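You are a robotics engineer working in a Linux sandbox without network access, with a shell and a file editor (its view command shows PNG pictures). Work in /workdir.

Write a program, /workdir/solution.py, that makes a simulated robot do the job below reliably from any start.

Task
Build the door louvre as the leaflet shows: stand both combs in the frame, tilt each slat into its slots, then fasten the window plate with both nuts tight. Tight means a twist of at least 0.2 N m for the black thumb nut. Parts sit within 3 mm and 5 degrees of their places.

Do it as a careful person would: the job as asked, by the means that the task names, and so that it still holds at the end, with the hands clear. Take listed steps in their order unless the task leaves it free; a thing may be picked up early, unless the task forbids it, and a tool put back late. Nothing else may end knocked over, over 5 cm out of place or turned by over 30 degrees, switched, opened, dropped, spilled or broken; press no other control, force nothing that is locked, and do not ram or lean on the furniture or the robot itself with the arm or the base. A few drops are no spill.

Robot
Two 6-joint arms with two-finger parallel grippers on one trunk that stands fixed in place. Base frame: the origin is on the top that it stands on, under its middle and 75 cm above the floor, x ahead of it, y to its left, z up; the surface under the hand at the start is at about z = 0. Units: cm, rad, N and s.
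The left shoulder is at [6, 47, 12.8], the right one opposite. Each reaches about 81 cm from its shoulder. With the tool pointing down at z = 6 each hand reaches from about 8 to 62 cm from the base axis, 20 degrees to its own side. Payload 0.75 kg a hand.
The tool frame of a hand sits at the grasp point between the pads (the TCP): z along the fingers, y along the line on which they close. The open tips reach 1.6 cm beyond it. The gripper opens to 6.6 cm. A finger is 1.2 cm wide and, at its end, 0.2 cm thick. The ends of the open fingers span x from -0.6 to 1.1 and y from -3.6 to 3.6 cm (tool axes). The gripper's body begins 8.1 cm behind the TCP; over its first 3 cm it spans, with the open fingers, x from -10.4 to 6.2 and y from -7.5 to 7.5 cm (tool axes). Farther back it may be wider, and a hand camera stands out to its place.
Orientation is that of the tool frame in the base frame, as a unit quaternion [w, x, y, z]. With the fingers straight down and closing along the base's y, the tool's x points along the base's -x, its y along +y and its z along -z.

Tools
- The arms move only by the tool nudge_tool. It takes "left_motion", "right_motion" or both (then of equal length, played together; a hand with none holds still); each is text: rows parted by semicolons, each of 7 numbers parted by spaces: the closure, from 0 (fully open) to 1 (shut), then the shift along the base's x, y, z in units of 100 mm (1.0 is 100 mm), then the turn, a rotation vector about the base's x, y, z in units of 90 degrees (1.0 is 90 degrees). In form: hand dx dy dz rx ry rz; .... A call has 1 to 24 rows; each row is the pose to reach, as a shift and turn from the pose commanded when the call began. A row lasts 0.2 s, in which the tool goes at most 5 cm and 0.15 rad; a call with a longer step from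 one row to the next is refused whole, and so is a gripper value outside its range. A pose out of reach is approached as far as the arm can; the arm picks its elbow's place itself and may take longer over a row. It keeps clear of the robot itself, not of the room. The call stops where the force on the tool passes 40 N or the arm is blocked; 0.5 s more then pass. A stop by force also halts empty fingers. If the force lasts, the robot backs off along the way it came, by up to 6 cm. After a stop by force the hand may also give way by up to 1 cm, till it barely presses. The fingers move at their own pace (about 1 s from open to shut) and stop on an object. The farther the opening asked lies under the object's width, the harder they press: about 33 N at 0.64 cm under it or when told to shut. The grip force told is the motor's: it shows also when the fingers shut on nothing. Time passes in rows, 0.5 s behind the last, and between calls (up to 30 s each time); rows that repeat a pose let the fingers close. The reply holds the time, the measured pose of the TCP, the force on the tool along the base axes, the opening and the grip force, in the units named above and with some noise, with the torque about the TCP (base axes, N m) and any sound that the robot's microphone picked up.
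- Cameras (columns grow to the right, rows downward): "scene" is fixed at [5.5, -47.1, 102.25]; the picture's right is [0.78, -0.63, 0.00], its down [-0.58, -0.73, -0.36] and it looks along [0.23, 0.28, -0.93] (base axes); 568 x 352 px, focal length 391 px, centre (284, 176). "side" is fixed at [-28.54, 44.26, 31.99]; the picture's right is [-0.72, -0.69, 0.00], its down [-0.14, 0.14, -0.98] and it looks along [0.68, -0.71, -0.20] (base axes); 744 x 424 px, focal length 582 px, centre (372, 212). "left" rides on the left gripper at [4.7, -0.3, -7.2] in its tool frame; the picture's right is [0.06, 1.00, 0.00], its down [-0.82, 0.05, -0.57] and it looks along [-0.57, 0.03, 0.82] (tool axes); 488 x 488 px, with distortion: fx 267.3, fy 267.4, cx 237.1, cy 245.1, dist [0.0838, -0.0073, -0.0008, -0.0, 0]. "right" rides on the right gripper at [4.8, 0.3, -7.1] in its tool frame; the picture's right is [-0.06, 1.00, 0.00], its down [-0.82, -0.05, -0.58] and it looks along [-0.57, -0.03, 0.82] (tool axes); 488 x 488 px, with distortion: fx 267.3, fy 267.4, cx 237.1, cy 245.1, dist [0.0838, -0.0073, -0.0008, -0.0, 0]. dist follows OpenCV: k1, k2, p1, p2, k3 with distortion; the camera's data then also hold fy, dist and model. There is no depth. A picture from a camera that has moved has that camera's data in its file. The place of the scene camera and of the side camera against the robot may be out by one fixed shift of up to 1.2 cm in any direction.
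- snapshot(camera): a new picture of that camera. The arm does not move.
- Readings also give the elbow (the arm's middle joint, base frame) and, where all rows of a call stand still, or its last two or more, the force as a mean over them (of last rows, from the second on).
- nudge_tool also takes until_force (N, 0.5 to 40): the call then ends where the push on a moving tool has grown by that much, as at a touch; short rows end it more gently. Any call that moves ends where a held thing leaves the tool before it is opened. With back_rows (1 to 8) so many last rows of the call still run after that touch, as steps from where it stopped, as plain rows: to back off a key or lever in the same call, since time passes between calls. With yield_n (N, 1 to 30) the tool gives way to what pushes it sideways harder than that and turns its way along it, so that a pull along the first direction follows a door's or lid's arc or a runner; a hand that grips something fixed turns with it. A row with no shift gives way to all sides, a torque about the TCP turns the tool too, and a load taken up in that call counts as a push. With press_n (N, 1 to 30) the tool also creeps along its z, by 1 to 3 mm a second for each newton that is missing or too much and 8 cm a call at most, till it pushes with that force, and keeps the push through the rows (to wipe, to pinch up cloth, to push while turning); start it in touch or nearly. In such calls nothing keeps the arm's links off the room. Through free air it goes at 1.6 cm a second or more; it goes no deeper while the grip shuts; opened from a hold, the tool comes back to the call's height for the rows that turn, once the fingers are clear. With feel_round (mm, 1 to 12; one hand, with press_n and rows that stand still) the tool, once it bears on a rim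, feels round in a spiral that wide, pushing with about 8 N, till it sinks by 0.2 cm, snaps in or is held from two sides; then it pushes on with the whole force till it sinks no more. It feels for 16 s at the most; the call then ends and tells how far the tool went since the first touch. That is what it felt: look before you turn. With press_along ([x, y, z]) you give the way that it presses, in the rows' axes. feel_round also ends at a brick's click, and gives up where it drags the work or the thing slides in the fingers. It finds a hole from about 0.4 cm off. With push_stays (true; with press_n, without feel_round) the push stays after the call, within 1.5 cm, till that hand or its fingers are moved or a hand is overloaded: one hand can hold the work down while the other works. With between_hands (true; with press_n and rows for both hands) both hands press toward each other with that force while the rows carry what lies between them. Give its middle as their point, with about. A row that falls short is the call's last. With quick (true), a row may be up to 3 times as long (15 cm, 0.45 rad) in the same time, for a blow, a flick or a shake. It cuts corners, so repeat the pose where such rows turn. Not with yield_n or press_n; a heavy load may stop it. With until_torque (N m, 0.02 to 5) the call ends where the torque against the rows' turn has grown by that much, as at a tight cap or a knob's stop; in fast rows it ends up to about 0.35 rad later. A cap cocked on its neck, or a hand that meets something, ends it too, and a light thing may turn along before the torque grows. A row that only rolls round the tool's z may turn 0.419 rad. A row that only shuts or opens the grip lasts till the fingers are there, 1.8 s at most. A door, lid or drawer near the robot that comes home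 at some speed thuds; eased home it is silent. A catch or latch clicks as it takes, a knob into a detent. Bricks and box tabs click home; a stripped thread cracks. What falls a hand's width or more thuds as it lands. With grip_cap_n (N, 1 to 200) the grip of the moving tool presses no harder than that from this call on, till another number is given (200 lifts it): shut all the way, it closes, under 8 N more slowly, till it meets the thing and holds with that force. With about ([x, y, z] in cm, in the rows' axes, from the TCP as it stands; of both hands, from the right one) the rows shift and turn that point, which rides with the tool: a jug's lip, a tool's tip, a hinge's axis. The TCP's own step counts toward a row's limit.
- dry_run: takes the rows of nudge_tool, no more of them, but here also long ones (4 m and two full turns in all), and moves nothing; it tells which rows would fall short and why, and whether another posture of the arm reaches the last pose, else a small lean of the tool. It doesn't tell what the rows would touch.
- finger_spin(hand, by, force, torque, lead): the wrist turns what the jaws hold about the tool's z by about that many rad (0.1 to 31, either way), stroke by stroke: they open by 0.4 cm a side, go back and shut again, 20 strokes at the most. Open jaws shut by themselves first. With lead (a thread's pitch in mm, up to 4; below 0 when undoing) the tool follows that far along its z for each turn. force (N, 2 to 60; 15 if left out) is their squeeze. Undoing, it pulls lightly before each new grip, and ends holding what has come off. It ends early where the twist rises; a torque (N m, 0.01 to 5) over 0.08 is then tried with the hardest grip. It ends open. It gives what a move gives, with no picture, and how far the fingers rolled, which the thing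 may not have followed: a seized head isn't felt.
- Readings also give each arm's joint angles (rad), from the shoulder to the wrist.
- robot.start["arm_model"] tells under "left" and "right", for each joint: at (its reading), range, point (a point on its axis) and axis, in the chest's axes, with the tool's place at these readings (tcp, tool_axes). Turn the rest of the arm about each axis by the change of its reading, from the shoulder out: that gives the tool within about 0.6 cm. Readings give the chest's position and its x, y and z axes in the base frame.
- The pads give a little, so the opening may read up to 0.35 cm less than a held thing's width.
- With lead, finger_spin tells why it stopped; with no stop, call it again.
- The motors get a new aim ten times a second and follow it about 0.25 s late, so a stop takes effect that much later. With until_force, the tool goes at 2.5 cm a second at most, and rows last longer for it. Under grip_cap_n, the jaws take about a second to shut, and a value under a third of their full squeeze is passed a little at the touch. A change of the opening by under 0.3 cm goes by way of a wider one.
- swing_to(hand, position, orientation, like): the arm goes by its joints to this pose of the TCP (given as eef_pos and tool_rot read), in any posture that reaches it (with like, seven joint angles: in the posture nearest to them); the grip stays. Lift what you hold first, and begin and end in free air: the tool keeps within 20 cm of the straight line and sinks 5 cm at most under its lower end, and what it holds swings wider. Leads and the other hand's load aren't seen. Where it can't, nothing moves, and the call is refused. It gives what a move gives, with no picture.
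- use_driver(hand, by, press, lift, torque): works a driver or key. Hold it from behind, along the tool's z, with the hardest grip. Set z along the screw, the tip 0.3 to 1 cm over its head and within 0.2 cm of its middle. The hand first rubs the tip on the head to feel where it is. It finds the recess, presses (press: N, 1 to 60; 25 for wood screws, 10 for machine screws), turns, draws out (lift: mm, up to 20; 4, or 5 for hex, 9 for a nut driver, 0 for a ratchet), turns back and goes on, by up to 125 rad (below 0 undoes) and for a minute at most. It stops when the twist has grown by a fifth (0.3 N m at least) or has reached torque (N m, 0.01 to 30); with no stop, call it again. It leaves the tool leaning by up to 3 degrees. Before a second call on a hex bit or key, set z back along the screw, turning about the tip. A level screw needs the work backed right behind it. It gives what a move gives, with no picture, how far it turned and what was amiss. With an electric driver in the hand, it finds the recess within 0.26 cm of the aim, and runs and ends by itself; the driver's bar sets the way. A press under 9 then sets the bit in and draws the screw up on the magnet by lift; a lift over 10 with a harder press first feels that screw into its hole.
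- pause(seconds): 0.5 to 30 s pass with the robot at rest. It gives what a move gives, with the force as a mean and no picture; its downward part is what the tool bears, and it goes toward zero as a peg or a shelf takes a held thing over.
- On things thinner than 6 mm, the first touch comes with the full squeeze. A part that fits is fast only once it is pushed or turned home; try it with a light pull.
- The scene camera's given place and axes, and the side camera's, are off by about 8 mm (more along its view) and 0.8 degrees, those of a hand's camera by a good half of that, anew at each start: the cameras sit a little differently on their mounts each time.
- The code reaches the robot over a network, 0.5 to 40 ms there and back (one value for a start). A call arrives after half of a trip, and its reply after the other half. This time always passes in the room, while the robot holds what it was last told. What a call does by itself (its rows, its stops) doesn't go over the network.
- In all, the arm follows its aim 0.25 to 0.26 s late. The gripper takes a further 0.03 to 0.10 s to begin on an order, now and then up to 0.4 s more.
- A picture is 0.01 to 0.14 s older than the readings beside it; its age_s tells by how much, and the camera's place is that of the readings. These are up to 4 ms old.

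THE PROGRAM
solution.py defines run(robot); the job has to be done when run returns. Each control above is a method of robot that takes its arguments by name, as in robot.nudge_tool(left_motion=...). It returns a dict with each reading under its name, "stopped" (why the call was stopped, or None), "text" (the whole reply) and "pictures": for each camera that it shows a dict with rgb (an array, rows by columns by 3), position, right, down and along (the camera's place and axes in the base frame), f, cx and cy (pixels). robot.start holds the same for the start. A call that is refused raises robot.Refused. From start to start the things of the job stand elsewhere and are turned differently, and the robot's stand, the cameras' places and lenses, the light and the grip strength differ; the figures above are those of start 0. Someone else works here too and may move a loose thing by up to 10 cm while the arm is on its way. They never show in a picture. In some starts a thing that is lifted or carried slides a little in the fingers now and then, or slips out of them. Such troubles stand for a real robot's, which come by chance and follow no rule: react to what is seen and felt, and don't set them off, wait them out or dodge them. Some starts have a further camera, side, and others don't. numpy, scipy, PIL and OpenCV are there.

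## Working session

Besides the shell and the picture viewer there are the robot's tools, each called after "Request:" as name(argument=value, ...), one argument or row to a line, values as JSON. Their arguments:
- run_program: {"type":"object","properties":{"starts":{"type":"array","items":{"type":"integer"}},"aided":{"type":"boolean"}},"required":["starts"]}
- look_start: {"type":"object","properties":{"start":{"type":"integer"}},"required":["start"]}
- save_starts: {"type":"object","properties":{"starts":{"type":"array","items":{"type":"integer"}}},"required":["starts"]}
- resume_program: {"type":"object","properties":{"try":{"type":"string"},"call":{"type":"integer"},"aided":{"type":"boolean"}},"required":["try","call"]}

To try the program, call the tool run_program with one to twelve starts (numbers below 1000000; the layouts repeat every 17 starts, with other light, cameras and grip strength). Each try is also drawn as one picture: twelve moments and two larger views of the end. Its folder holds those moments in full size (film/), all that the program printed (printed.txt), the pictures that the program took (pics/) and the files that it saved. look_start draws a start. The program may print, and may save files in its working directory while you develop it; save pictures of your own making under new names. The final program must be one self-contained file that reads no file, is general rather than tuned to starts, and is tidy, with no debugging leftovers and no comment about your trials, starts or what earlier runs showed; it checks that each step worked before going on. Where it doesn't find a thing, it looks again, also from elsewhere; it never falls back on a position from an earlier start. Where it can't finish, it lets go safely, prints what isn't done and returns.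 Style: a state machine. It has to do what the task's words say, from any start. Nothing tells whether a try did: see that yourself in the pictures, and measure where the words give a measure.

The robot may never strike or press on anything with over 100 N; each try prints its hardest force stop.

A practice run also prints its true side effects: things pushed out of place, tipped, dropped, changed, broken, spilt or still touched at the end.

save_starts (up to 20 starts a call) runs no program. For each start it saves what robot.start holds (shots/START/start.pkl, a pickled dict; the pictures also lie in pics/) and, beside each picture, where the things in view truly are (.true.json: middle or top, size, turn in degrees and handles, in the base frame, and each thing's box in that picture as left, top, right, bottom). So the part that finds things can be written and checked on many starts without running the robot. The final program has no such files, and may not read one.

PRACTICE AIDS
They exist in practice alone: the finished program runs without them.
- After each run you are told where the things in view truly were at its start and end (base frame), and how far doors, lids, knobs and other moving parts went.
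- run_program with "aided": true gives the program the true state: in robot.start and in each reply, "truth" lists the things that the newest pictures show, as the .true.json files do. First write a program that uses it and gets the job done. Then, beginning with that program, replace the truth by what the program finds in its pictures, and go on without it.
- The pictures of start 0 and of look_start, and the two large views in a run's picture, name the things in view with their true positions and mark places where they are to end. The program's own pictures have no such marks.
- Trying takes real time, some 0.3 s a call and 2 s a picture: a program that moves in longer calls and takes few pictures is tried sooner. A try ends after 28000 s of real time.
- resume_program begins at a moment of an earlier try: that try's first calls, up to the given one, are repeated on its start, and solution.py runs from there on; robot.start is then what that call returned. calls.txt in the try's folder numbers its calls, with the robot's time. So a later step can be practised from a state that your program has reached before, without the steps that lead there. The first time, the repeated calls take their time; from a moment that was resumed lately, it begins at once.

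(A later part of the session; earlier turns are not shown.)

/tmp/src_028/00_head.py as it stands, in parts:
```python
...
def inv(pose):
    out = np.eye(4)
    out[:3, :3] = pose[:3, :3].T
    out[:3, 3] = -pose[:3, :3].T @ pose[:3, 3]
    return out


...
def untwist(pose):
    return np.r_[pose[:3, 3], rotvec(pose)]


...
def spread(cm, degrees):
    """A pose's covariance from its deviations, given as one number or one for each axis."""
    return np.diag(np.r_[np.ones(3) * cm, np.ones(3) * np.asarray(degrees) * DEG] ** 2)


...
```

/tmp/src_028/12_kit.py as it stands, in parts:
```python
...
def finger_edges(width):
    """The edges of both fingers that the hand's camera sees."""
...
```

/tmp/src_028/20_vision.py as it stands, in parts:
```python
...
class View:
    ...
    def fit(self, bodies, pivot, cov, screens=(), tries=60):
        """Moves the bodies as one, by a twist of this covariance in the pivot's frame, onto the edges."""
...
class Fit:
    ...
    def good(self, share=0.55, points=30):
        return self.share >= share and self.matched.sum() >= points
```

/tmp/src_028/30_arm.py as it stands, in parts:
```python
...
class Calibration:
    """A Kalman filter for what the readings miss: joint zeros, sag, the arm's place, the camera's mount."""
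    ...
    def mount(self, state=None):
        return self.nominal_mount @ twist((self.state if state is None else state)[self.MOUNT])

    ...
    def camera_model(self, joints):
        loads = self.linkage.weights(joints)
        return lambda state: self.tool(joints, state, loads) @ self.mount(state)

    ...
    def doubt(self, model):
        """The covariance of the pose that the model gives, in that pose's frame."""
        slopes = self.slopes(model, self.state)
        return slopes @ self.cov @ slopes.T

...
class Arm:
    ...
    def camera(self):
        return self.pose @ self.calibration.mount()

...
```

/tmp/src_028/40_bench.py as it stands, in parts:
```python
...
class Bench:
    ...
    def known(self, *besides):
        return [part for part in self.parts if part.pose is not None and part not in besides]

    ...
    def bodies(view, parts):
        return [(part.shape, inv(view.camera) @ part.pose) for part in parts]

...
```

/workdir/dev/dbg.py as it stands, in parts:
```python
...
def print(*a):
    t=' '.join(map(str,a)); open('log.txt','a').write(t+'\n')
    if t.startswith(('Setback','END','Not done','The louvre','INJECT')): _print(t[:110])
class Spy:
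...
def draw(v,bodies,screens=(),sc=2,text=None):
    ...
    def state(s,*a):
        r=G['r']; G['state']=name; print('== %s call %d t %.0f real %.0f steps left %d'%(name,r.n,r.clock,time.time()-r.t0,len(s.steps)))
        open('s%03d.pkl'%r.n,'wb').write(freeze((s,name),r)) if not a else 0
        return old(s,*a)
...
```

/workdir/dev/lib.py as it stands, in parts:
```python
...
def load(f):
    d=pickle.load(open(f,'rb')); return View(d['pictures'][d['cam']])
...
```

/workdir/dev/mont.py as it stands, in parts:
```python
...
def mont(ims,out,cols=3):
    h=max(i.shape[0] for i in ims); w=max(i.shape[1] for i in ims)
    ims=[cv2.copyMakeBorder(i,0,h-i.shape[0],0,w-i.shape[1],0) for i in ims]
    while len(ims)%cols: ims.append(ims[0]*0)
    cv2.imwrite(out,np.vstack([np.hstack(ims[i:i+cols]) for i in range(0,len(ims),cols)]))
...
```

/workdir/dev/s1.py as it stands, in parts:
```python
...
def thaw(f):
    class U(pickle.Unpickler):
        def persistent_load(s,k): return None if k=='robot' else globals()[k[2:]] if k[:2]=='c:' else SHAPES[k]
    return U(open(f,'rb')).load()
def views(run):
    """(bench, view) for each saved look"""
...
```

View /workdir/v/a.png

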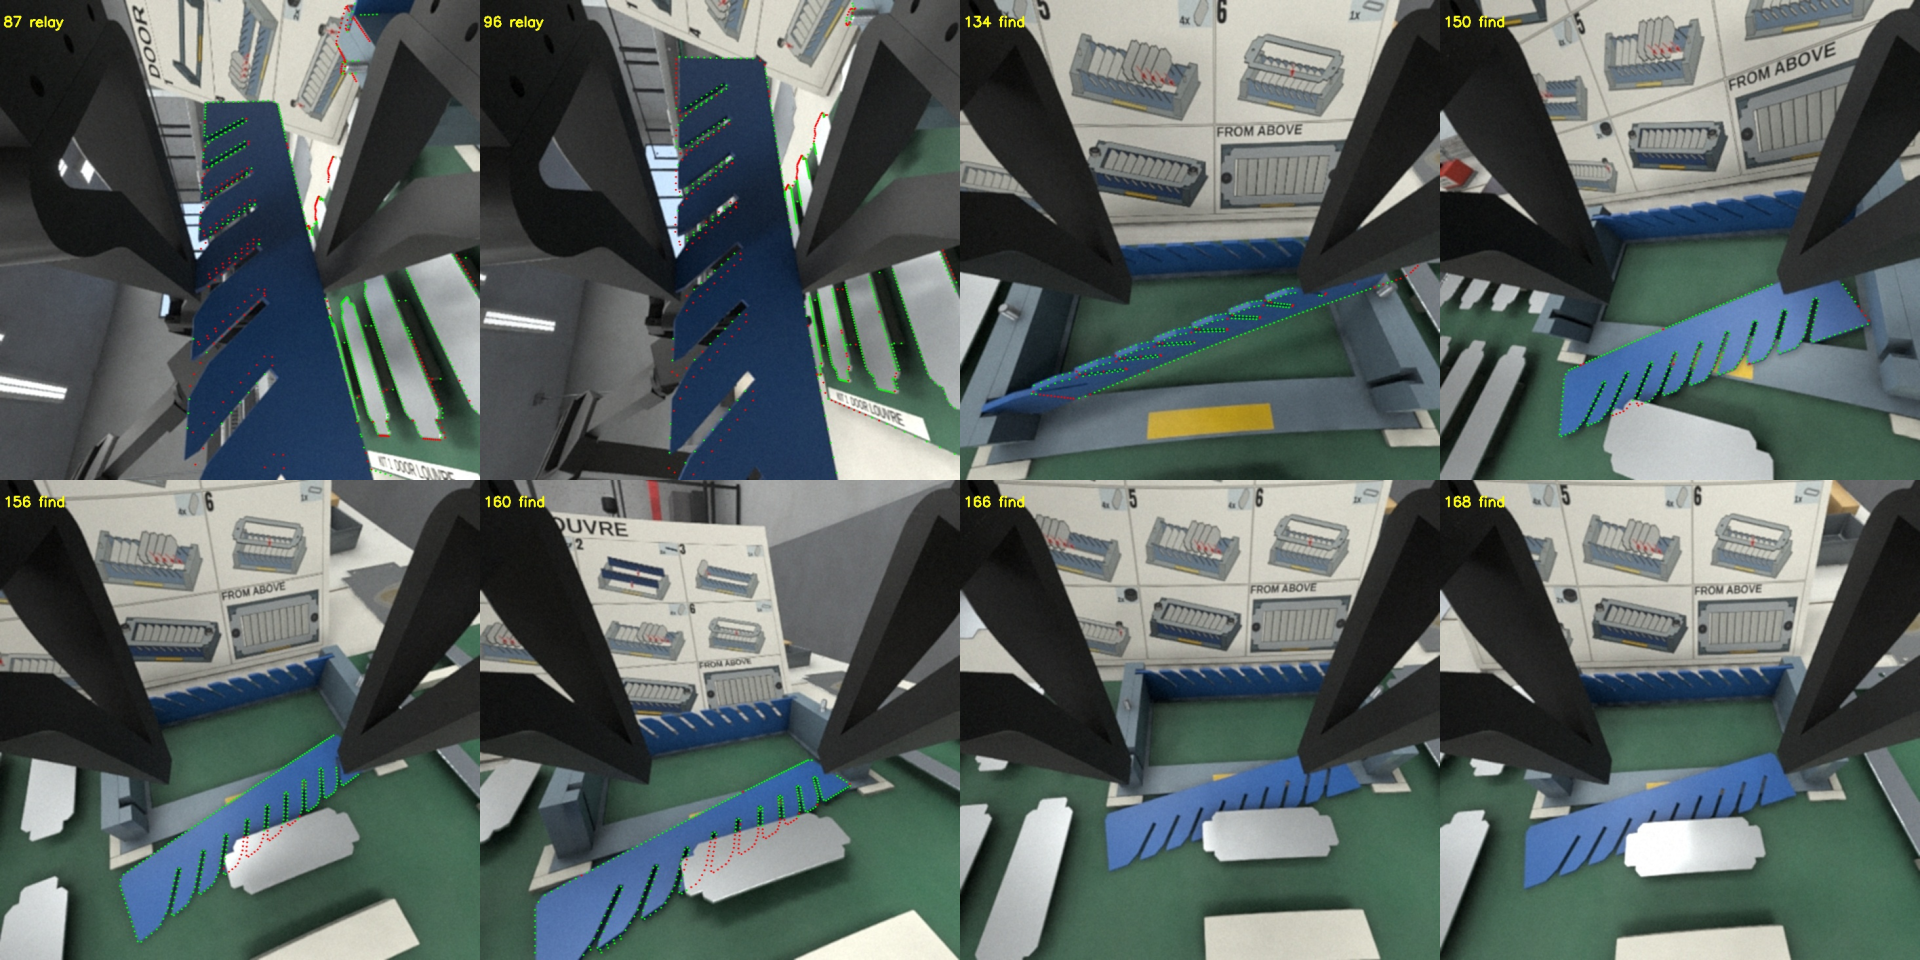

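```bash
cd /workdir; grep "look  l" runs/028_start78/log.txt | cut -c1-100 | head -30; grep -c "Setback in relay: the fingers" runs/02*/log.txt runs/02[01]*/printed.txt | grep -v ":0"; cd dev; cat > q18.py <<'EOF'
from s1 import *
ims=[]
for a in sys.argv[1:]:
    run,names=a.split(':'); V=dict(views(run))
    for n in names.split(','):
        k=[k for k in V if k[1:4]=='%03d'%int(n)][0]; b,v=V[k]()
        ims.append(cv2.resize(draw(v,b.bodies(v,b.known()),sc=2,text=run[-2:]+k),(640,640),interpolation=cv2.INTER_AREA))
mont(ims,'/workdir/v/a.png',3)
EOF
python3 q18.py 028_start78:87,96,104,111,37,54
```

```text
   1       look  l 0.97 906 [-0.56  2.28  1.88  1.18  0.06 -3.95]
   6       look  l 0.96 768 [ 0.66 -0.4  -0.09  0.14  0.29 -0.67]
   9       look  l 0.35 875 [-0.09 -0.13 -0.25 -0.07 -0.49  0.08]
  12       look  l 0.94 981 [-0.04  0.23 -0.02  0.05  0.19  0.32]
  37       look  l 0.13 92 [ 0.13 -0.04 -0.   -0.18  0.4   0.26]
  45       look  l 0.17 160 [-0.21  0.    0.1   0.55 -0.22  0.14]
  54       look  l 0.21 228 [-0.09 -0.05  0.02  0.35 -0.39  0.23]
  61       look  l 0.29 85 [-0.16 -0.02  0.    0.19 -0.36 -0.34]
  67       look  l 0.21 154 [-0.07  0.04  0.05  0.2   0.11 -0.33]
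  69       look  l 0.85 502 [ 0.02  0.42  0.12 -0.25  0.45  0.15]
  74       look  l 0.82 477 [-0.05  0.11 -0.04  0.3   0.1   0.08]
  87       look  l 0.11 101 [-0.1  -0.05  0.04  0.25 -0.25 -0.03]
  96       look  l 0.10 91 [ 0.01  0.05 -0.06 -0.1  -0.09  0.05]
 104       look  l 0.12 45 [-0.12  0.05  0.07  0.12 -0.33 -0.07]
 112       look  l 0.13 120 [-0.16  0.07 -0.12  0.23 -0.58 -0.08]
 114       look  l 0.83 746 [-0.09  0.06  0.1  -0.23  0.44  0.01]
 118       look  l 0.86 698 [-0.06  0.01  0.05 -0.02  0.26 -0.12]
 186       look  l 0.92 319 [ 0.01  0.21 -0.1  -0.12 -0.2  -0.28]
 190       look  l 0.95 187 [ 0.08  0.01 -0.06  0.08  0.04 -0.06]
runs/028_start78/log.txt:3Traceback (most recent call last):
  File "/workdir/dev/q18.py", line 6, in <module>
    k=[k for k in V if k[1:4]=='%03d'%int(n)][0]; b,v=V[k]()
      ~~~~~~~~~~~~~~~~~~~~~~~~~~~~~~~~~~~~~~~^^^
IndexError: list index out of range
```

View /workdir/v/a.png

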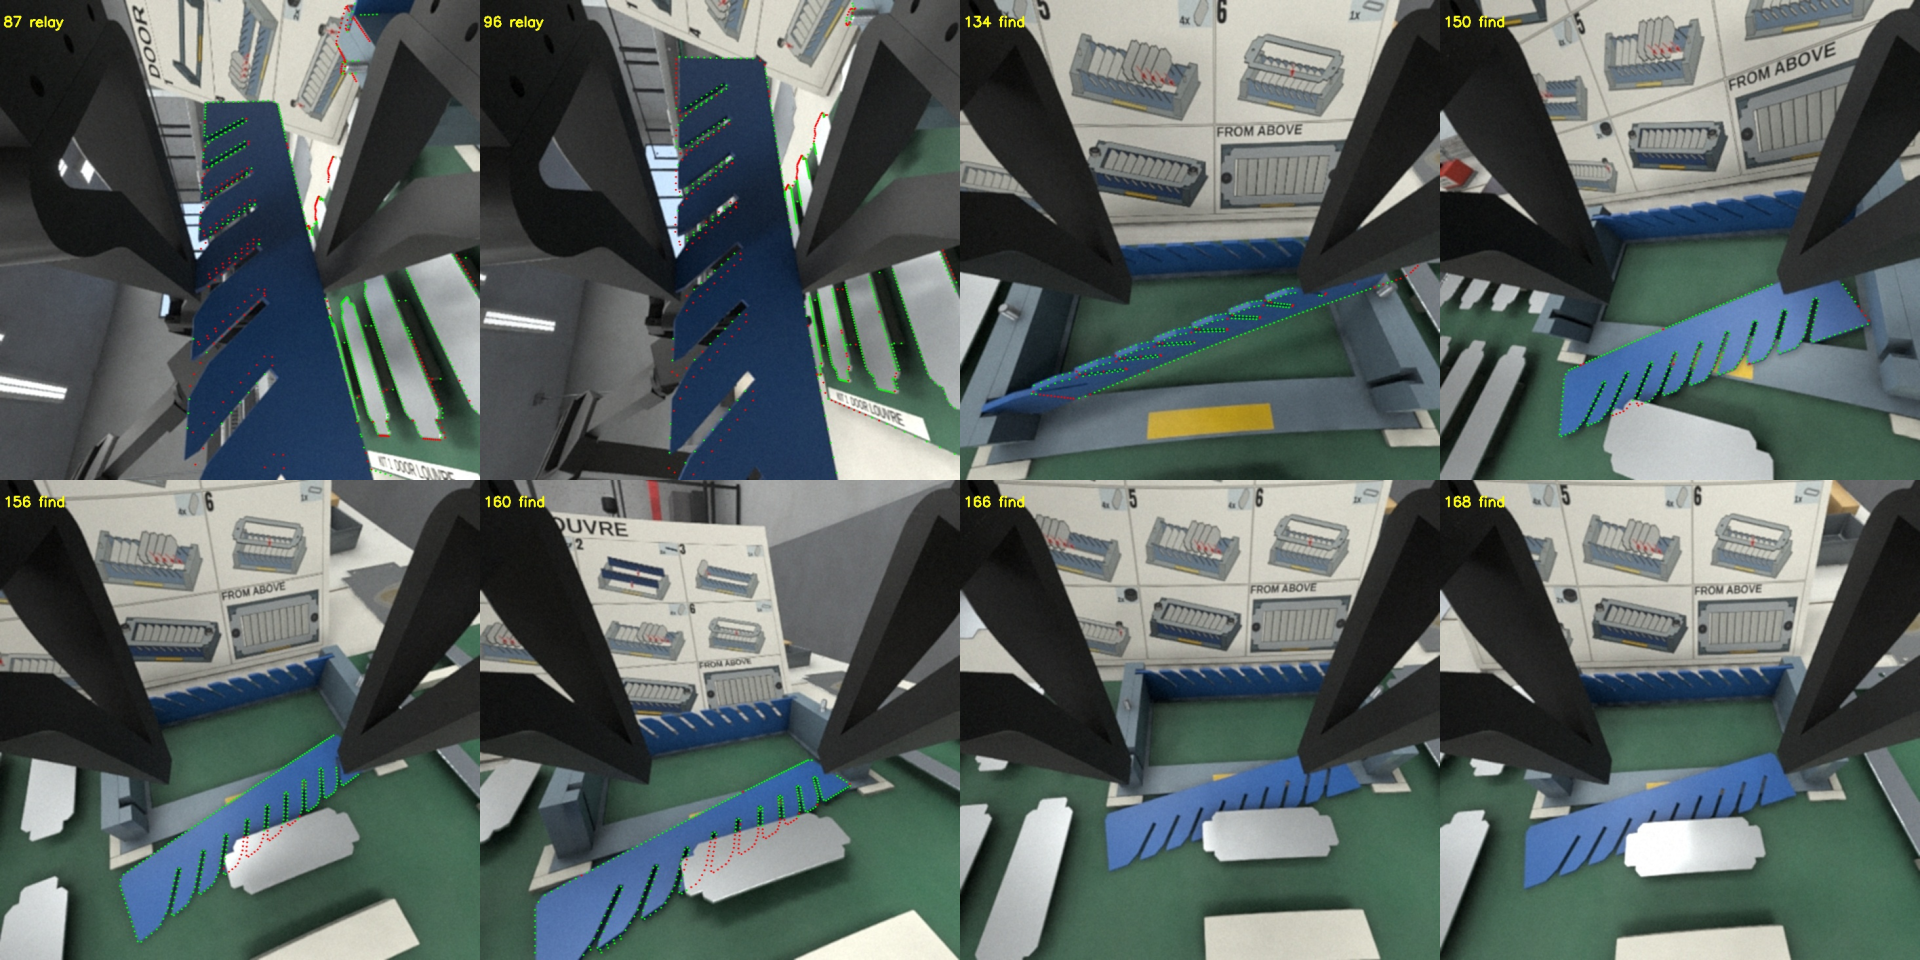

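```bash
cd /workdir/dev; sed -n 1,30p ../runs/028_start78/log.txt | cut -c1-120; python3 q18.py 028_start78:1,6,9,12,37,87; cat > q19.py <<'EOF'
from s1 import *
D=np.array([1,1,1,57.3,57.3,57.3])
run=sys.argv[1]; V=dict(views(run))
for n in sys.argv[2].split(','):
    k=[k for k in V if k[1:4]=='%03d'%int(n)][0]; b,v=V[k](); arm=b.body.left if k[-1]=='l' else b.body.right
    d=arm.calibration.doubt(arm.calibration.camera_model(arm.joints)); still=[p for p in b.parts if p.on_rest or p.seat is not None]
    f=v.fit(b.bodies(v,still),np.eye(4),9*d+spread(.4,1),b.bodies(v,b.known(*still)),1000)
    print(k,'doubt',np.sqrt(np.diag(d))*D,'%.2f %d'%(f.share,f.matched.sum()),untwist(f.pose)*D,'joints',arm.joints)
    s=arm.calibration.state; print('    ',s[:6]*57.3,s[6:12]*1000,s[12:18]*D,s[18:]*D)
EOF
python3 q19.py 028_start78 1,6,9,12,37,45,87,96
```

```text
== locate call 0 t 0 real 0 steps left 14
== survey call 0 t 0 real 6 steps left 14
   1       look  l 0.97 906 [-0.56  2.28  1.88  1.18  0.06 -3.95]
   2       look  r 0.89 1833 [ 1.18  1.56  1.66 -1.49  1.88 -1.99]
   5   7.7 move  l [-0.12 -0.16  0.24 -0.24 -0.05 -0.2 ] F [ 1.9 -3.6 -0.6] w 6.61
   5   7.7 move  r [0.   0.1  0.02 0.37 0.1  0.21] F [-0.3  0.5  1.3] w 6.61
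   6       look  l 0.96 768 [ 0.66 -0.4  -0.09  0.14  0.29 -0.67]
   7       look  r 0.96 1029 [-0.26  0.15  0.13  0.24 -0.16  0.22]
   8  11.2 move  l [ 0.04  0.17 -0.21  0.1  -0.02 -0.04] F [ 1.6 -3.1  0.4] w 6.61
   8  11.2 move  r [-0.05 -0.13 -0.   -0.47 -0.05 -0.06] F [3.  0.5 0.3] w 6.61
   9       look  l 0.35 875 [-0.09 -0.13 -0.25 -0.07 -0.49  0.08]
  10       look  r 0.93 1264 [ 0.07  0.11  0.06  0.59  0.04 -0.13]
  11  15.6 move  l [ 0.23  0.11 -0.01  0.2  -0.1   0.3 ] F [-2.3  3.6  0. ] w 6.61
  11  15.6 move  r [-0.03 -0.05 -0.08 -0.28  0.16  0.06] F [-2.  -0.9 -0.9] w 6.61
  12       look  l 0.94 981 [-0.04  0.23 -0.02  0.05  0.19  0.32]
  13       look  r 0.96 1486 [-0.17  0.09  0.06  0.17  0.07 -0.04]
== choose call 13 t 16 real 34 steps left 14
== pick call 13 t 16 real 34 steps left 14
  14  18.1 move  r [ 0.07 -0.25  0.07 -0.04 -0.27  0.  ] F [1.  2.2 0. ] w 6.61
  14  18.1 move  l [-0.01 -0.08  0.07 -0.06 -0.08 -0.25] F [ 2.5 -2.   0.3] w 6.61
  15       look  r 0.99 1017 [-0.07 -0.01 -0.07  0.03  0.03  0.05]
           meas    1.00 252 [-0.01 -0.02 -0.01  0.02 -0.14 -0.05]
  16  20.3 push  r [ 0.09  0.11 -0.1  -0.06  0.13  0.12] F [-0.1  0.5  0.5] w 5.71
           grasp   right 4.4 [ 25.  -24.5   2.8] y90 p0 r0 tip [ 24.98 -24.55   1.84] z [ 0. -0. -1.]
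  17  21.9 grip  r [ 0.03 -0.1  -0.06 -0.09 -0.09 -0.41] F [1.1 0.1 7. ] w 4.3
  18  23.2 move  r [-0.14  0.02 -0.04  0.14 -0.2   0.09] F [ 0.2  0.1 -1.6] w 4.3
== carry_on call 18 t 23 real 46 steps left 14
== relay call 18 t 23 real 46 steps left 14
  20  25.5 grip  r [-0.01 -0.02 -0.02 -0.09  0.22  0.18] F [-2.1 -2.1 -0.8] w 5.49
  21  26.8 grip  r [-0.    0.01  0.03  0.01  0.    0.09] F [-0.9 -2.2  0.1] w 0.0
v001l doubt [0.06 0.05 0.04 0.11 0.1  0.08] 0.97 900 [ 0.19  0.05 -0.24  0.06 -0.07 -0.11] joints [-0.98  0.86  0.2  -0.    2.13 -0.97]
     [-0.37 -0.14  0.05  1.86  1.32  3.89] [ 0.   -0.14  0.16  0.   -0.03  0.  ] [-2.55  0.1   0.08  0.34 -0.42 -0.04] [ 0.03 -0.47  0.15  0.06  0.22 -0.38]
v006l doubt [0.03 0.03 0.03 0.07 0.07 0.06] 0.96 766 [ 0.04 -0.03 -0.   -0.04 -0.09 -0.08] joints [-1.02  0.41  1.36 -0.04  1.34 -1.09]
     [-0.48  0.16 -1.09  2.76  3.48  4.08] [ 0.   -0.18 -3.52  0.38  0.33  0.  ] [-2.48 -0.78 -0.23 -0.43 -0.22 -0.24] [ 0.03 -0.46  0.15  0.18  0.18 -0.39]
v009l doubt [0.06 0.07 0.08 0.52 0.2  0.22] 0.87 2155 [-0.46 -0.09  0.05  0.88 -1.37  0.15] joints [-0.99  0.18  1.86 -0.82  0.52 -0.54]
     [-0.48  0.16 -1.09  2.76  3.48  4.08] [ 0.   -0.18 -3.52  0.38  0.33  0.  ] [-2.48 -0.78 -0.23 -0.43 -0.22 -0.24] [ 0.03 -0.46  0.15  0.18  0.18 -0.39]
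v012l doubt [0.03 0.03 0.02 0.06 0.07 0.05] 0.95 976 [-0.03  0.05 -0.03  0.    0.04  0.11] joints [-0.97  0.26  1.54 -0.04  1.33 -0.36]
     [-0.31 -0.3  -0.46  2.64  3.81  4.4 ] [ 0.    0.01 -4.25  0.3   0.37  0.  ] [-2.28 -1.06 -0.23 -0.74 -0.27 -0.01] [-0.02 -0.53  0.12 -0.08  0.1  -0.41]
v037l doubt [0.14 0.09 0.11 0.41 0.48 0.45] 0.84 537 [-0.76 -0.15  0.57  0.79 -4.05 -1.31] joints [-0.93  0.45  2.02 -2.66  0.86  1.16]
     [-0.31 -0.3  -0.46  2.64  3.81  4.4 ] [ 0.    0.01 -4.25  0.3   0.37  0.  ] [-2.28 -1.06 -0.23 -0.74 -0.27 -0.01] [-0.02 -0.53  0.12 -0.08  0.1  -0.41]
v045l doubt [0.12 0.09 0.09 0.47 0.37 0.4 ] 0.83 550 [-0.59  0.04  0.27  1.27 -3.6   0.11] joints [-0.77  0.67  1.6  -1.98  1.06  0.66]
     [-0.31 -0.3  -0.46  2.64  3.81  4.4 ] [ 0.    0.01 -4.25  0.3   0.37  0.  ] [-2.28 -1.06 -0.23 -0.74 -0.27 -0.01] [-0.02 -0.53  0.12 -0.08  0.1  -0.41]
v087l doubt [0.09 0.06 0.06 0.21 0.3  0.18] 0.85 633 [-0.7  -0.06  0.26  1.36 -3.25 -0.97] joints [-0.83  0.54  1.85 -2.29  0.95  0.92]
     [-0.31  0.27 -2.54  2.77  3.68  3.88] [ 0.    0.12  3.45 -0.29  0.42  0.  ] [-2.71 -0.81 -0.18 -0.63  0.06 -0.52] [-0.05 -0.56  0.01 -0.33 -0.04 -0.45]
v096l doubt [0.09 0.07 0.06 0.18 0.33 0.19] 0.83 647 [-0.74 -0.19  0.43  0.92 -3.51 -1.65] joints [-0.94  0.46  2.01 -2.67  0.87  1.18]
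     [-0.31  0.27 -2.54  2.77  3.68  3.88] [ 0.    0.12  3.45 -0.29  0.42  0.  ] [-2.71 -0.81 -0.18 -0.63  0.06 -0.52] [-0.05 -0.56  0.01 -0.33 -0.04 -0.45]
```

View /workdir/v/a.png

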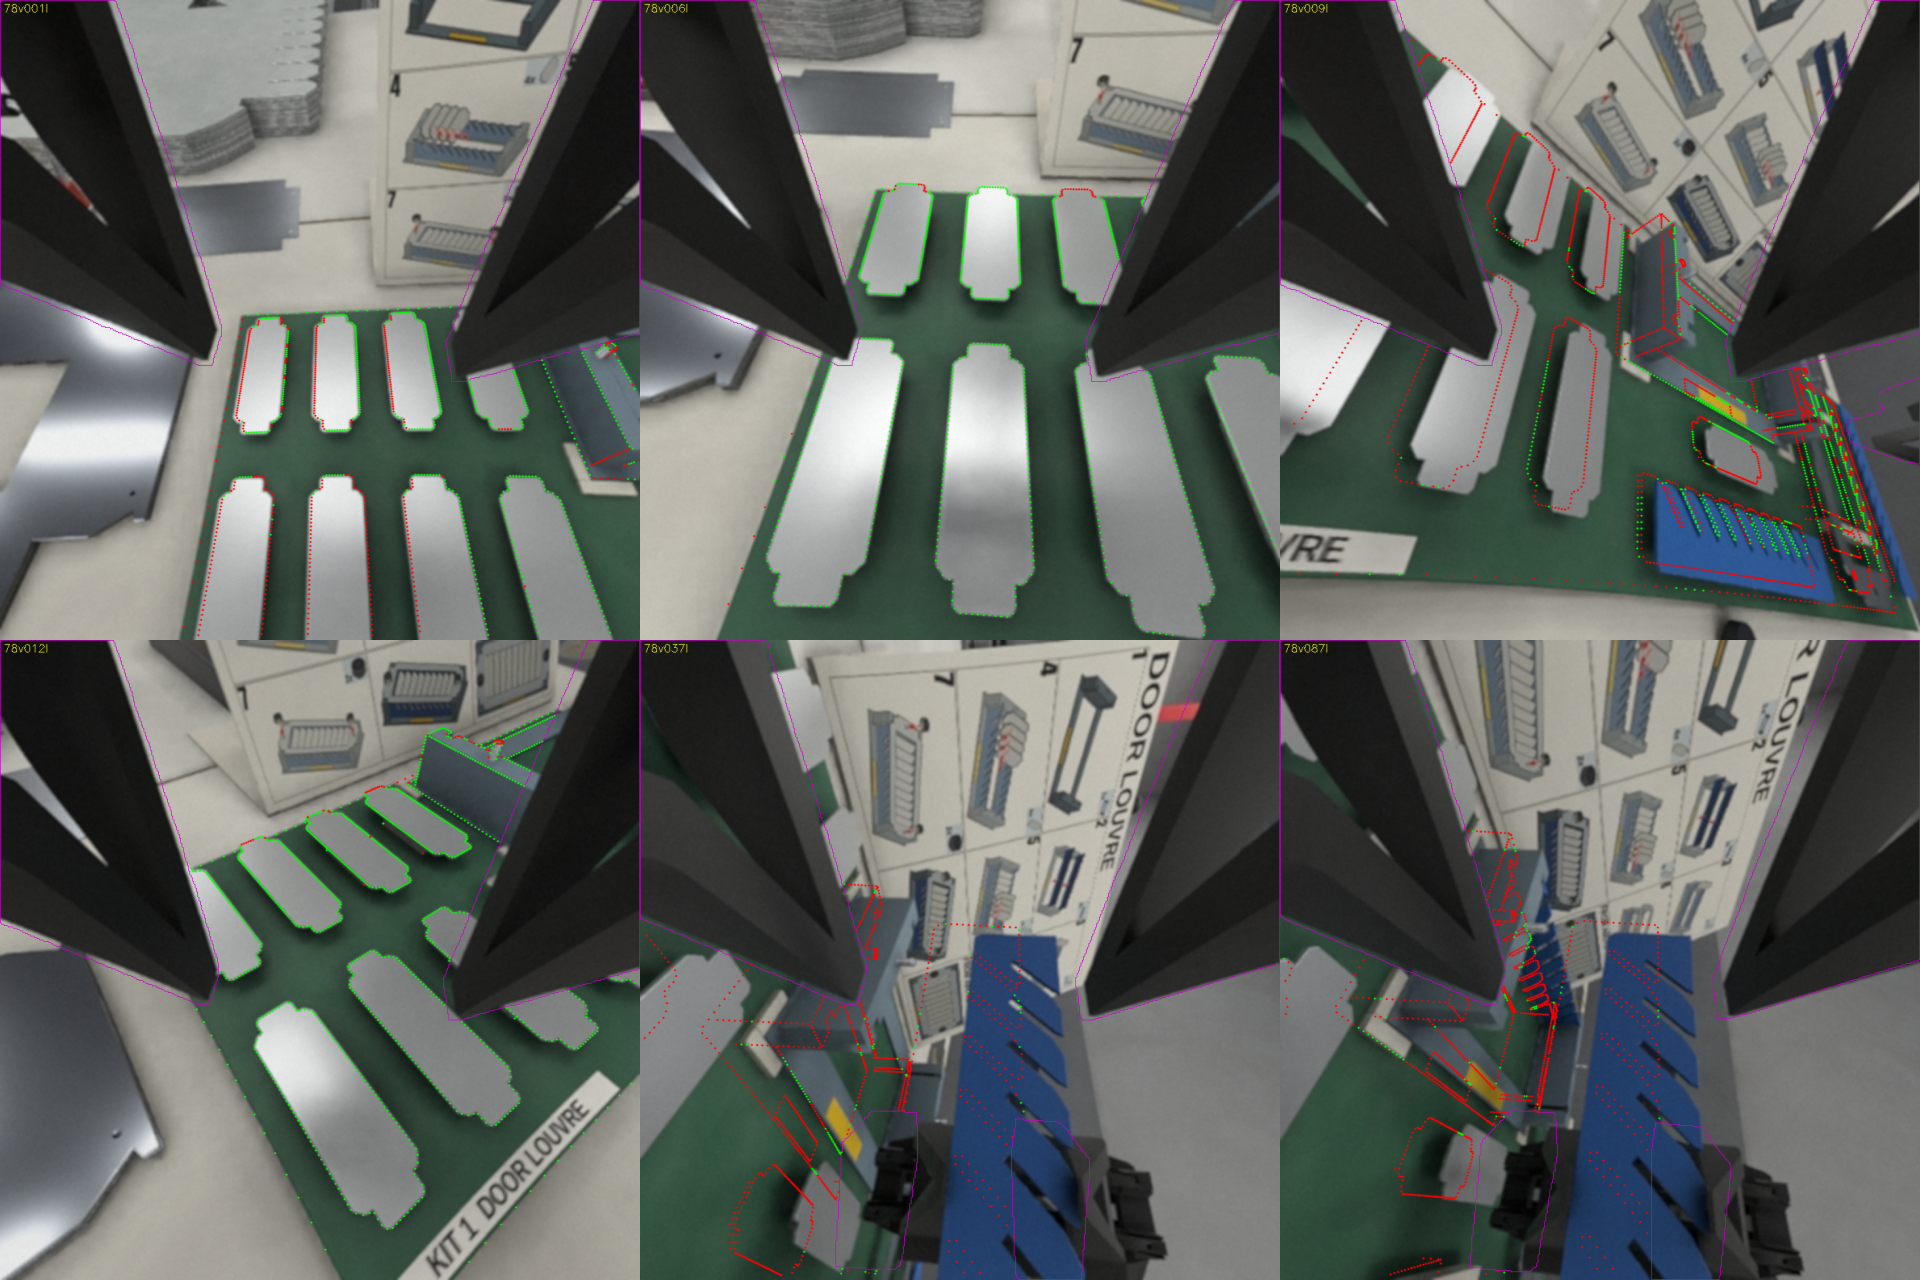

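```bash
cd /workdir/dev; ls ../runs/028_start78/pics | head -12; python3 - <<'EOF'
import json,glob,cv2,numpy as np
fs=sorted(glob.glob('/workdir/runs/028_start78/pics/*_left.json'))[:3]
for f in fs: j=json.load(open(f)); print(f[-14:],{k:j[k] for k in j if k in('position','along','age_s','f','cx','cy','dist')})
a,b=[cv2.imread(f[:-4]+'png',0).astype(np.float32) for f in fs[:2]]; print(cv2.phaseCorrelate(a[:250,100:380].copy(),b[:250,100:380].copy()))
EOF
cat > q20.py <<'EOF'
from s1 import *
from scipy.optimize import least_squares
D=np.array([1,1,1,57.3,57.3,57.3])
run,side=sys.argv[1:3]; V=dict(views(run)); obs=[]
for k in [k for k in V if k[-1]==side][:int(sys.argv[3])]:
    b,v=V[k](); arm=b.body.left if k[-1]=='l' else b.body.right
    d=arm.calibration.doubt(arm.calibration.camera_model(arm.joints)); still=[p for p in b.parts if p.on_rest or p.seat is not None]
    f=v.fit(b.bodies(v,still),np.eye(4),9*d+spread(.4,1),b.bodies(v,b.known(*still)),600)
    if f.good(.7,120): obs.append((k,arm.joints,v.camera@inv(f.pose),f.cov+spread(.025,.05)))
C=Calibration(arm.linkage,arm.calibration.nominal_mount); sd=np.sqrt(np.diag(C.cov))+1e-6
b,v=V[obs[0][0]](); f=v.fit([(finger_edges(6.6),inv(C.mount()))],np.eye(4),spread(.4,.35),tries=120); print('mount',f.share,untwist(inv(f.pose))*D,np.sqrt(np.diag(f.cov))*D)
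M=C.mount()@inv(f.pose); W=lambda c:np.linalg.cholesky(np.linalg.inv(c)).T
def res(x): return np.concatenate([x/sd,W(f.cov+spread(.05,.1))@untwist(inv(C.mount(x))@M)]+[W(c)@untwist(inv(C.camera_model(j)(x))@P) for _,j,P,c in obs])
s=least_squares(res,np.zeros(24),x_scale=sd).x
print(s[:6]*57.3,s[6:12]*1000,s[12:18]*D,s[18:]*D); print('sigmas',s/sd)
for k,j,P,c in obs: print(k,untwist(inv(C.camera_model(j)(s))@P)*D,j)
EOF
python3 q20.py 028_start78 l 20
```

```text
000_left.json
000_left.png
000_right.json
000_right.png
000_scene.json
000_scene.png
000_side.json
000_side.png
001_left.json
001_left.png
002_right.json
002_right.png
/000_left.json {'position': [30.41, 3.53, 29.95], 'along': [0.5562, 0.0575, -0.829], 'f': 267.3, 'cx': 237.1, 'cy': 245.1, 'dist': [0.0838, -0.0073, -0.0008, -0.0, 0], 'age_s': 0.073}
/001_left.json {'position': [30.32, 3.66, 30.22], 'along': [0.5561, 0.0564, -0.8291], 'f': 267.3, 'cx': 237.1, 'cy': 245.1, 'dist': [0.0838, -0.0073, -0.0008, -0.0, 0], 'age_s': 0.083}
/007_left.json {'position': [25.4, 5.86, 19.11], 'along': [0.5498, 0.0443, -0.8341], 'f': 267.3, 'cx': 237.1, 'cy': 245.1, 'dist': [0.0838, -0.0073, -0.0008, -0.0, 0], 'age_s': 0.079}
((-1.0707063389362759, 0.368345741143969), 0.873163256963094)
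mount 0.2755102040816326 [-0.44 -0.13  0.06 -0.01 -0.08  0.06] [0.06 0.05 0.03 0.34 0.34 0.24]
[-0.51 -0.2   0.53  2.72  1.94  3.27] [-0.    0.03 -2.99  7.5   5.44  0.  ] [-2.52 -0.78 -0.02 -0.18  0.44 -0.25] [ 0.08 -0.52  0.02 -0.41 -0.28  0.26]
sigmas [-0.89 -0.3   0.77  1.58  1.13  0.95 -0.    0.03 -1.    1.25  0.91  0.   -1.57 -0.49 -0.05 -0.31  0.77 -0.29  0.21 -1.31  0.05 -1.03 -0.7   0.64]
v001l [ 0.31 -0.32 -0.03 -0.13 -0.08 -0.17] [-0.98  0.86  0.2  -0.    2.13 -0.97]
v006l [-0.12  0.2  -0.09  0.01 -0.06 -0.05] [-1.02  0.41  1.36 -0.04  1.34 -1.09]
v009l [0.05 0.05 0.02 0.04 0.15 0.13] [-0.99  0.18  1.86 -0.82  0.52 -0.54]
v012l [-0.04 -0.   -0.01 -0.07 -0.01 -0.21] [-0.97  0.26  1.54 -0.04  1.33 -0.36]
v037l [ 0.02 -0.05  0.01 -0.08 -0.01  0.09] [-0.93  0.45  2.02 -2.66  0.86  1.16]
v045l [-0.05 -0.01 -0.    0.11  0.13  0.07] [-0.77  0.67  1.6  -1.98  1.06  0.66]
v054l [-0.09  0.04  0.02 -0.02  0.18 -0.07] [-0.73  0.83  1.28 -1.77  1.23  0.45]
v061l [-0.11  0.06  0.06 -0.04  0.31 -0.02] [-0.85  0.94  1.12 -1.8   1.1   0.38]
v067l [-0.05 -0.01  0.07 -0.12  0.19 -0.11] [-0.75  0.86  1.26 -1.78  1.2   0.45]
v069l [ 0.06 -0.04 -0.02 -0.02 -0.2  -0.16] [-1.02  0.64  1.17  0.07  0.88 -0.36]
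v074l [ 0.05 -0.07  0.04 -0.26 -0.04 -0.2 ] [-1.02  0.64  1.17  0.07  0.88 -0.36]
v087l [ 0.07  0.02  0.02 -0.03 -0.09 -0.04] [-0.83  0.54  1.85 -2.29  0.95  0.92]
v096l [-0.01 -0.01 -0.01  0.06 -0.05 -0.02] [-0.94  0.46  2.01 -2.67  0.87  1.18]
v104l [ 0.09 -0.08 -0.05 -0.17 -0.16  0.22] [-1.01  0.6   1.75 -2.72  0.73  1.17]
v112l [ 0.03 -0.07  0.04  0.04 -0.13  0.07] [-0.96  0.48  1.98 -2.71  0.85  1.2 ]
v114l [ 0.07 -0.01  0.    0.06 -0.24 -0.12] [-1.18  0.49  1.42  0.18  0.8  -0.59]
v118l [ 0.07 -0.01  0.   -0.08 -0.21  0.02] [-1.19  0.5   1.42  0.19  0.8  -0.59]
v186l [-0.01 -0.19  0.   -0.24  0.05 -0.  ] [-0.81  0.06  1.66 -0.04  1.39 -0.9 ]
v190l [ 0.06 -0.07  0.02 -0.03 -0.31 -0.07] [-0.6   0.48  1.07 -0.04  1.57 -0.67]
```

```bash
cd /workdir/dev; cat > q21.py <<'EOF'
from s1 import *
D=np.array([1,1,1,57.3,57.3,57.3])
for run in sorted(glob.glob('/workdir/runs/02[0128]_start*')):
    out=run[-11:]
    for side in ('left','right'):
        fs=sorted(glob.glob(run+'/pics/*_%s.json'%side))[:2]; J=[json.load(open(f)) for f in fs]
        out+=' %s'%(np.array(J[1]['position'])-J[0]['position'])
    job,_=thaw(sorted(glob.glob(run+'/s*.pkl'))[3])
    print(out,job.left.calibration.state[18:]*D,job.right.calibration.state[18:]*D)
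EOF
python3 q21.py; head -8 ../runs/028_start78/calls.txt | cut -c1-200
```

```text
020_start22 [-0.01  0.03  0.01] [-0.01  0.02  0.  ] [ 0.04  0.4  -0.44 -0.18  0.04 -0.27] [ 0.48  0.04  0.54 -0.35  0.4  -0.05]
020_start24 [0.   0.02 0.  ] [0.   0.01 0.  ] [-0.21  0.3   0.79 -0.14 -0.09 -0.14] [-0.13 -0.37 -0.05 -0.68  0.6   0.04]
020_start25 [0.   0.01 0.  ] [ 0.    0.   -0.01] [-0.86 -0.   -0.39  0.05 -0.4  -0.31] [ 0.07  0.2   0.42 -0.4   0.34  0.23]
020_start30 [ 0.01 -0.01 -0.05] [ 0.02 -0.01  0.  ] [0.03 0.   0.83 0.09 0.13 0.11] [-0.23  0.35 -1.1   0.36  0.15 -0.38]
021_start51 [ 0.02  0.02 -0.02] [ 0.03 -0.01  0.02] [ 0.15 -0.08 -0.2  -0.23 -0.03  0.07] [ 0.08  0.57 -0.73 -0.55 -0.36  0.08]
021_start52 [ 0.06 -0.08 -0.18] [-0.01 -0.01  0.03] [-0.3   0.16  0.6  -0.33 -0.03  0.51] [ 0.31  0.34  0.54 -0.14 -0.19  0.4 ]
021_start54 [ 0.02 -0.07 -0.26] [ 0.01  0.01 -0.01] [ 0.06  0.44 -0.08  0.21 -0.08 -0.16] [ 0.28 -0.01  0.36  0.25  0.09  0.01]
021_start55 [-0.01 -0.03 -0.01] [-0.01 -0.03  0.01] [ 0.07  0.32 -0.1   0.01  0.21 -0.18] [-0.05 -0.04  0.04 -0.3  -0.29 -0.16]
021_start57 [-0.13  0.12  0.29] [-0.03 -0.02 -0.01] [-0.02  0.36  0.24 -0.15  0.57  0.29] [-0.22  0.36 -0.47 -0.12 -0.26  0.3 ]
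021_start60 [ 0.   -0.01 -0.01] [ 0.01  0.   -0.01] [-0.27  0.15  0.18 -0.54  0.38 -0.17] [ 0.31 -0.13 -1.42 -0.37 -0.44 -0.16]
021_start61 [ 0.01 -0.03 -0.04] [0.   0.01 0.01] [0.25 0.2  0.36 0.11 0.13 0.08] [0.17 0.14 0.46 0.12 0.18 0.07]
021_start62 [ 0.02 -0.04 -0.07] [ 0.   -0.01 -0.01] [-0.29  0.56 -0.45  0.03 -0.31  0.27] [ 0.02 -0.05  0.11  0.26  0.6  -0.17]
021_start63 [-0.03 -0.01  0.02] [ 0.   -0.01  0.  ] [-0.61 -0.02  0.74 -0.07  0.03 -0.08] [-0.59 -0.05  1.03 -0.19  0.03  0.15]
021_start65 [-0.05  0.05  0.04] [ 0.    0.   -0.01] [ 0.03 -0.44  1.15 -0.28  0.11 -0.26] [ 0.46  0.17 -1.03  0.34 -0.26 -0.53]
021_start66 [ 0.    0.   -0.01] [0.   0.01 0.  ] [ 0.03 -0.27 -0.14 -0.63  0.34  0.08] [ 0.1  -0.29  0.28  0.45  0.04  0.37]
021_start67 [0.01 0.01 0.  ] [0.   0.01 0.  ] [ 0.1  -0.15 -0.49  0.14  0.22  0.3 ] [-0.35  0.08 -0.69 -0.52 -0.05  0.27]
022_start70 [-0.03  0.01  0.01] [ 0.05  0.02 -0.04] [ 0.38  0.54  0.53 -0.78  0.18 -0.5 ] [ 0.44  0.11  0.04 -0.18 -0.24 -0.13]
022_start71 [0.   0.01 0.  ] [ 0.02 -0.01  0.  ] [ 0.09 -0.27 -0.41 -0.09  0.07  0.07] [ 0.13 -0.16  0.23 -0.56 -0.28 -0.02]
022_start72 [ 0.01 -0.01 -0.05] [0.   0.01 0.  ] [-0.08 -0.51 -0.03 -0.01  0.4   0.08] [ 0.07 -0.32  0.53  0.58 -0.04 -0.01]
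022_start73 [ 0.02  0.02 -0.03] [ 0.01 -0.01  0.  ] [-0.17  0.26  0.53  0.03  0.17 -0.73] [-0.35 -0.52  0.01  0.11 -0.12 -0.05]
022_start74 [ 0.04  0.   -0.02] [0.   0.02 0.01] [-0.2   0.39 -0.08 -0.59 -0.13 -0.56] [ 0.39  0.27  0.15  0.3  -0.2  -0.09]
022_start75 [ 0.02 -0.03 -0.05] [0.   0.01 0.  ] [ 0.12  0.12 -0.05  0.29 -0.12  0.02] [ 0.26 -0.01  0.58 -0.26 -0.56  0.05]
022_start76 [ 0.   -0.01 -0.01] [0.01 0.01 0.01] [ 0.15  0.11 -0.52  0.   -0.34  0.04] [ 0.19 -0.25 -0.88  0.08 -0.11 -0.12]
022_start77 [-0.01  0.01  0.  ] [0.   0.04 0.01] [-0.23  0.34 -0.52  0.22  0.09  0.13] [ 0.08  0.19 -0.42  0.25  0.55  0.4 ]
028_start78 [-0.09  0.13  0.27] [ 0.02 -0.01  0.  ] [-0.02 -0.53  0.12 -0.08  0.1  -0.41] [ 0.47  0.37 -0.56 -0.17 -0.34 -0.07]
028_start79 [ 0.01  0.01 -0.02] [-0.02 -0.01  0.02] [-0.12  0.03  0.83  0.12 -0.13 -0.4 ] [ 0.38  0.02  0.46 -0.49  0.11  0.38]
028_start80 [ 0.02  0.   -0.08] [-0.01  0.01  0.01] [-0.53  0.5  -0.16 -0.31  0.25  0.29] [-0.46  0.26  0.31 -0.13  0.3   0.92]
028_start81 [0.   0.02 0.03] [0.   0.   0.03] [ 0.14 -0.41  0.14  0.66  0.02 -0.41] [ 0.22  0.2   0.19  0.33  0.01 -0.23]
028_start82 [0.02 0.01 0.  ] [-0.01 -0.01 -0.01] [ 0.54 -0.18  0.11 -0.48  0.28 -0.  ] [-0.46 -0.22  0.33 -0.34 -0.59 -0.43]
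028_start83 [ 0.01 -0.01 -0.05] [0.02 0.   0.  ] [-0.35  0.22  0.59 -0.53  0.12  0.28] [-0.04  0.02 -0.13 -0.17 -0.46 -0.25]
028_start84 [ 0.01 -0.02 -0.05] [0.   0.01 0.01] [ 0.36 -0.05 -0.03  0.48  0.15 -0.57] [ 0.4  -0.21  0.63  0.29  0.28 -0.21]
028_start85 [ 0.03  0.   -0.05] [-0.01  0.    0.02] [-0.19  0.21  0.51 -0.18  0.17 -0.29] [-0.33 -0.25 -1.19 -0.56 -0.17 -0.01]
1 3.2 s snapshot
2 3.8 s snapshot
3 5.3 s swing_to
4 6.0 s swing_to
5 7.7 s nudge_tool
6 7.7 s snapshot
7 8.0 s snapshot
8 11.2 s nudge_tool
```

```bash
cd /workdir; ls; wc -l src/*.py; ls dev; ls runs | tail -20
```

```text
dev
overview.txt
pics
runs
shots
solution.py
src
start0
v
   123 src/00_head.py
   102 src/10_shapes.py
   176 src/12_kit.py
   214 src/20_vision.py
   418 src/30_arm.py
   139 src/40_bench.py
   265 src/45_search.py
    74 src/50_grips.py
   713 src/60_job.py
  2224 total
ba.py
base0.py
build.py
c1.py
c2.py
c3.py
c4.py
c5.py
c6.py
c7.py
cam0.py
dbg.py
dm.py
e1.py
e2.py
e3.py
e4.py
e5.py
e6.py
e7.py
ed.py
f1.py
f2.py
f3.py
f4.py
f5.py
fake.py
g1.py
g2.py
g3.py
g4.py
g5.py
inj.py
kin0.py
lib.py
m1.py
m2.py
m3.py
m4.py
mont.py
n1.py
n2.py
n3.py
n4.py
n5.py
n6.py
n7.py
n8.py
p1.py
par.sh
q1.py
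q10.py
q11.py
q12.py
q13.py
q14.py
q15.py
q16.py
q17.py
q18.py
q19.py
q2.py
q20.py
q21.py
q3.py
q4.py
q5.py
q6.py
q7.py
q8.py
q9.py
r1.py
r2.py
s1.py
s2.py
t1.py
t2.py
tw.py
up.py
022_start71
022_start72
022_start73
022_start74
022_start75
022_start76
022_start77
023_start76
024_start75
025_start74
026_start71
027_start77
028_start78
028_start79
028_start80
028_start81
028_start82
028_start83
028_start84
028_start85
```

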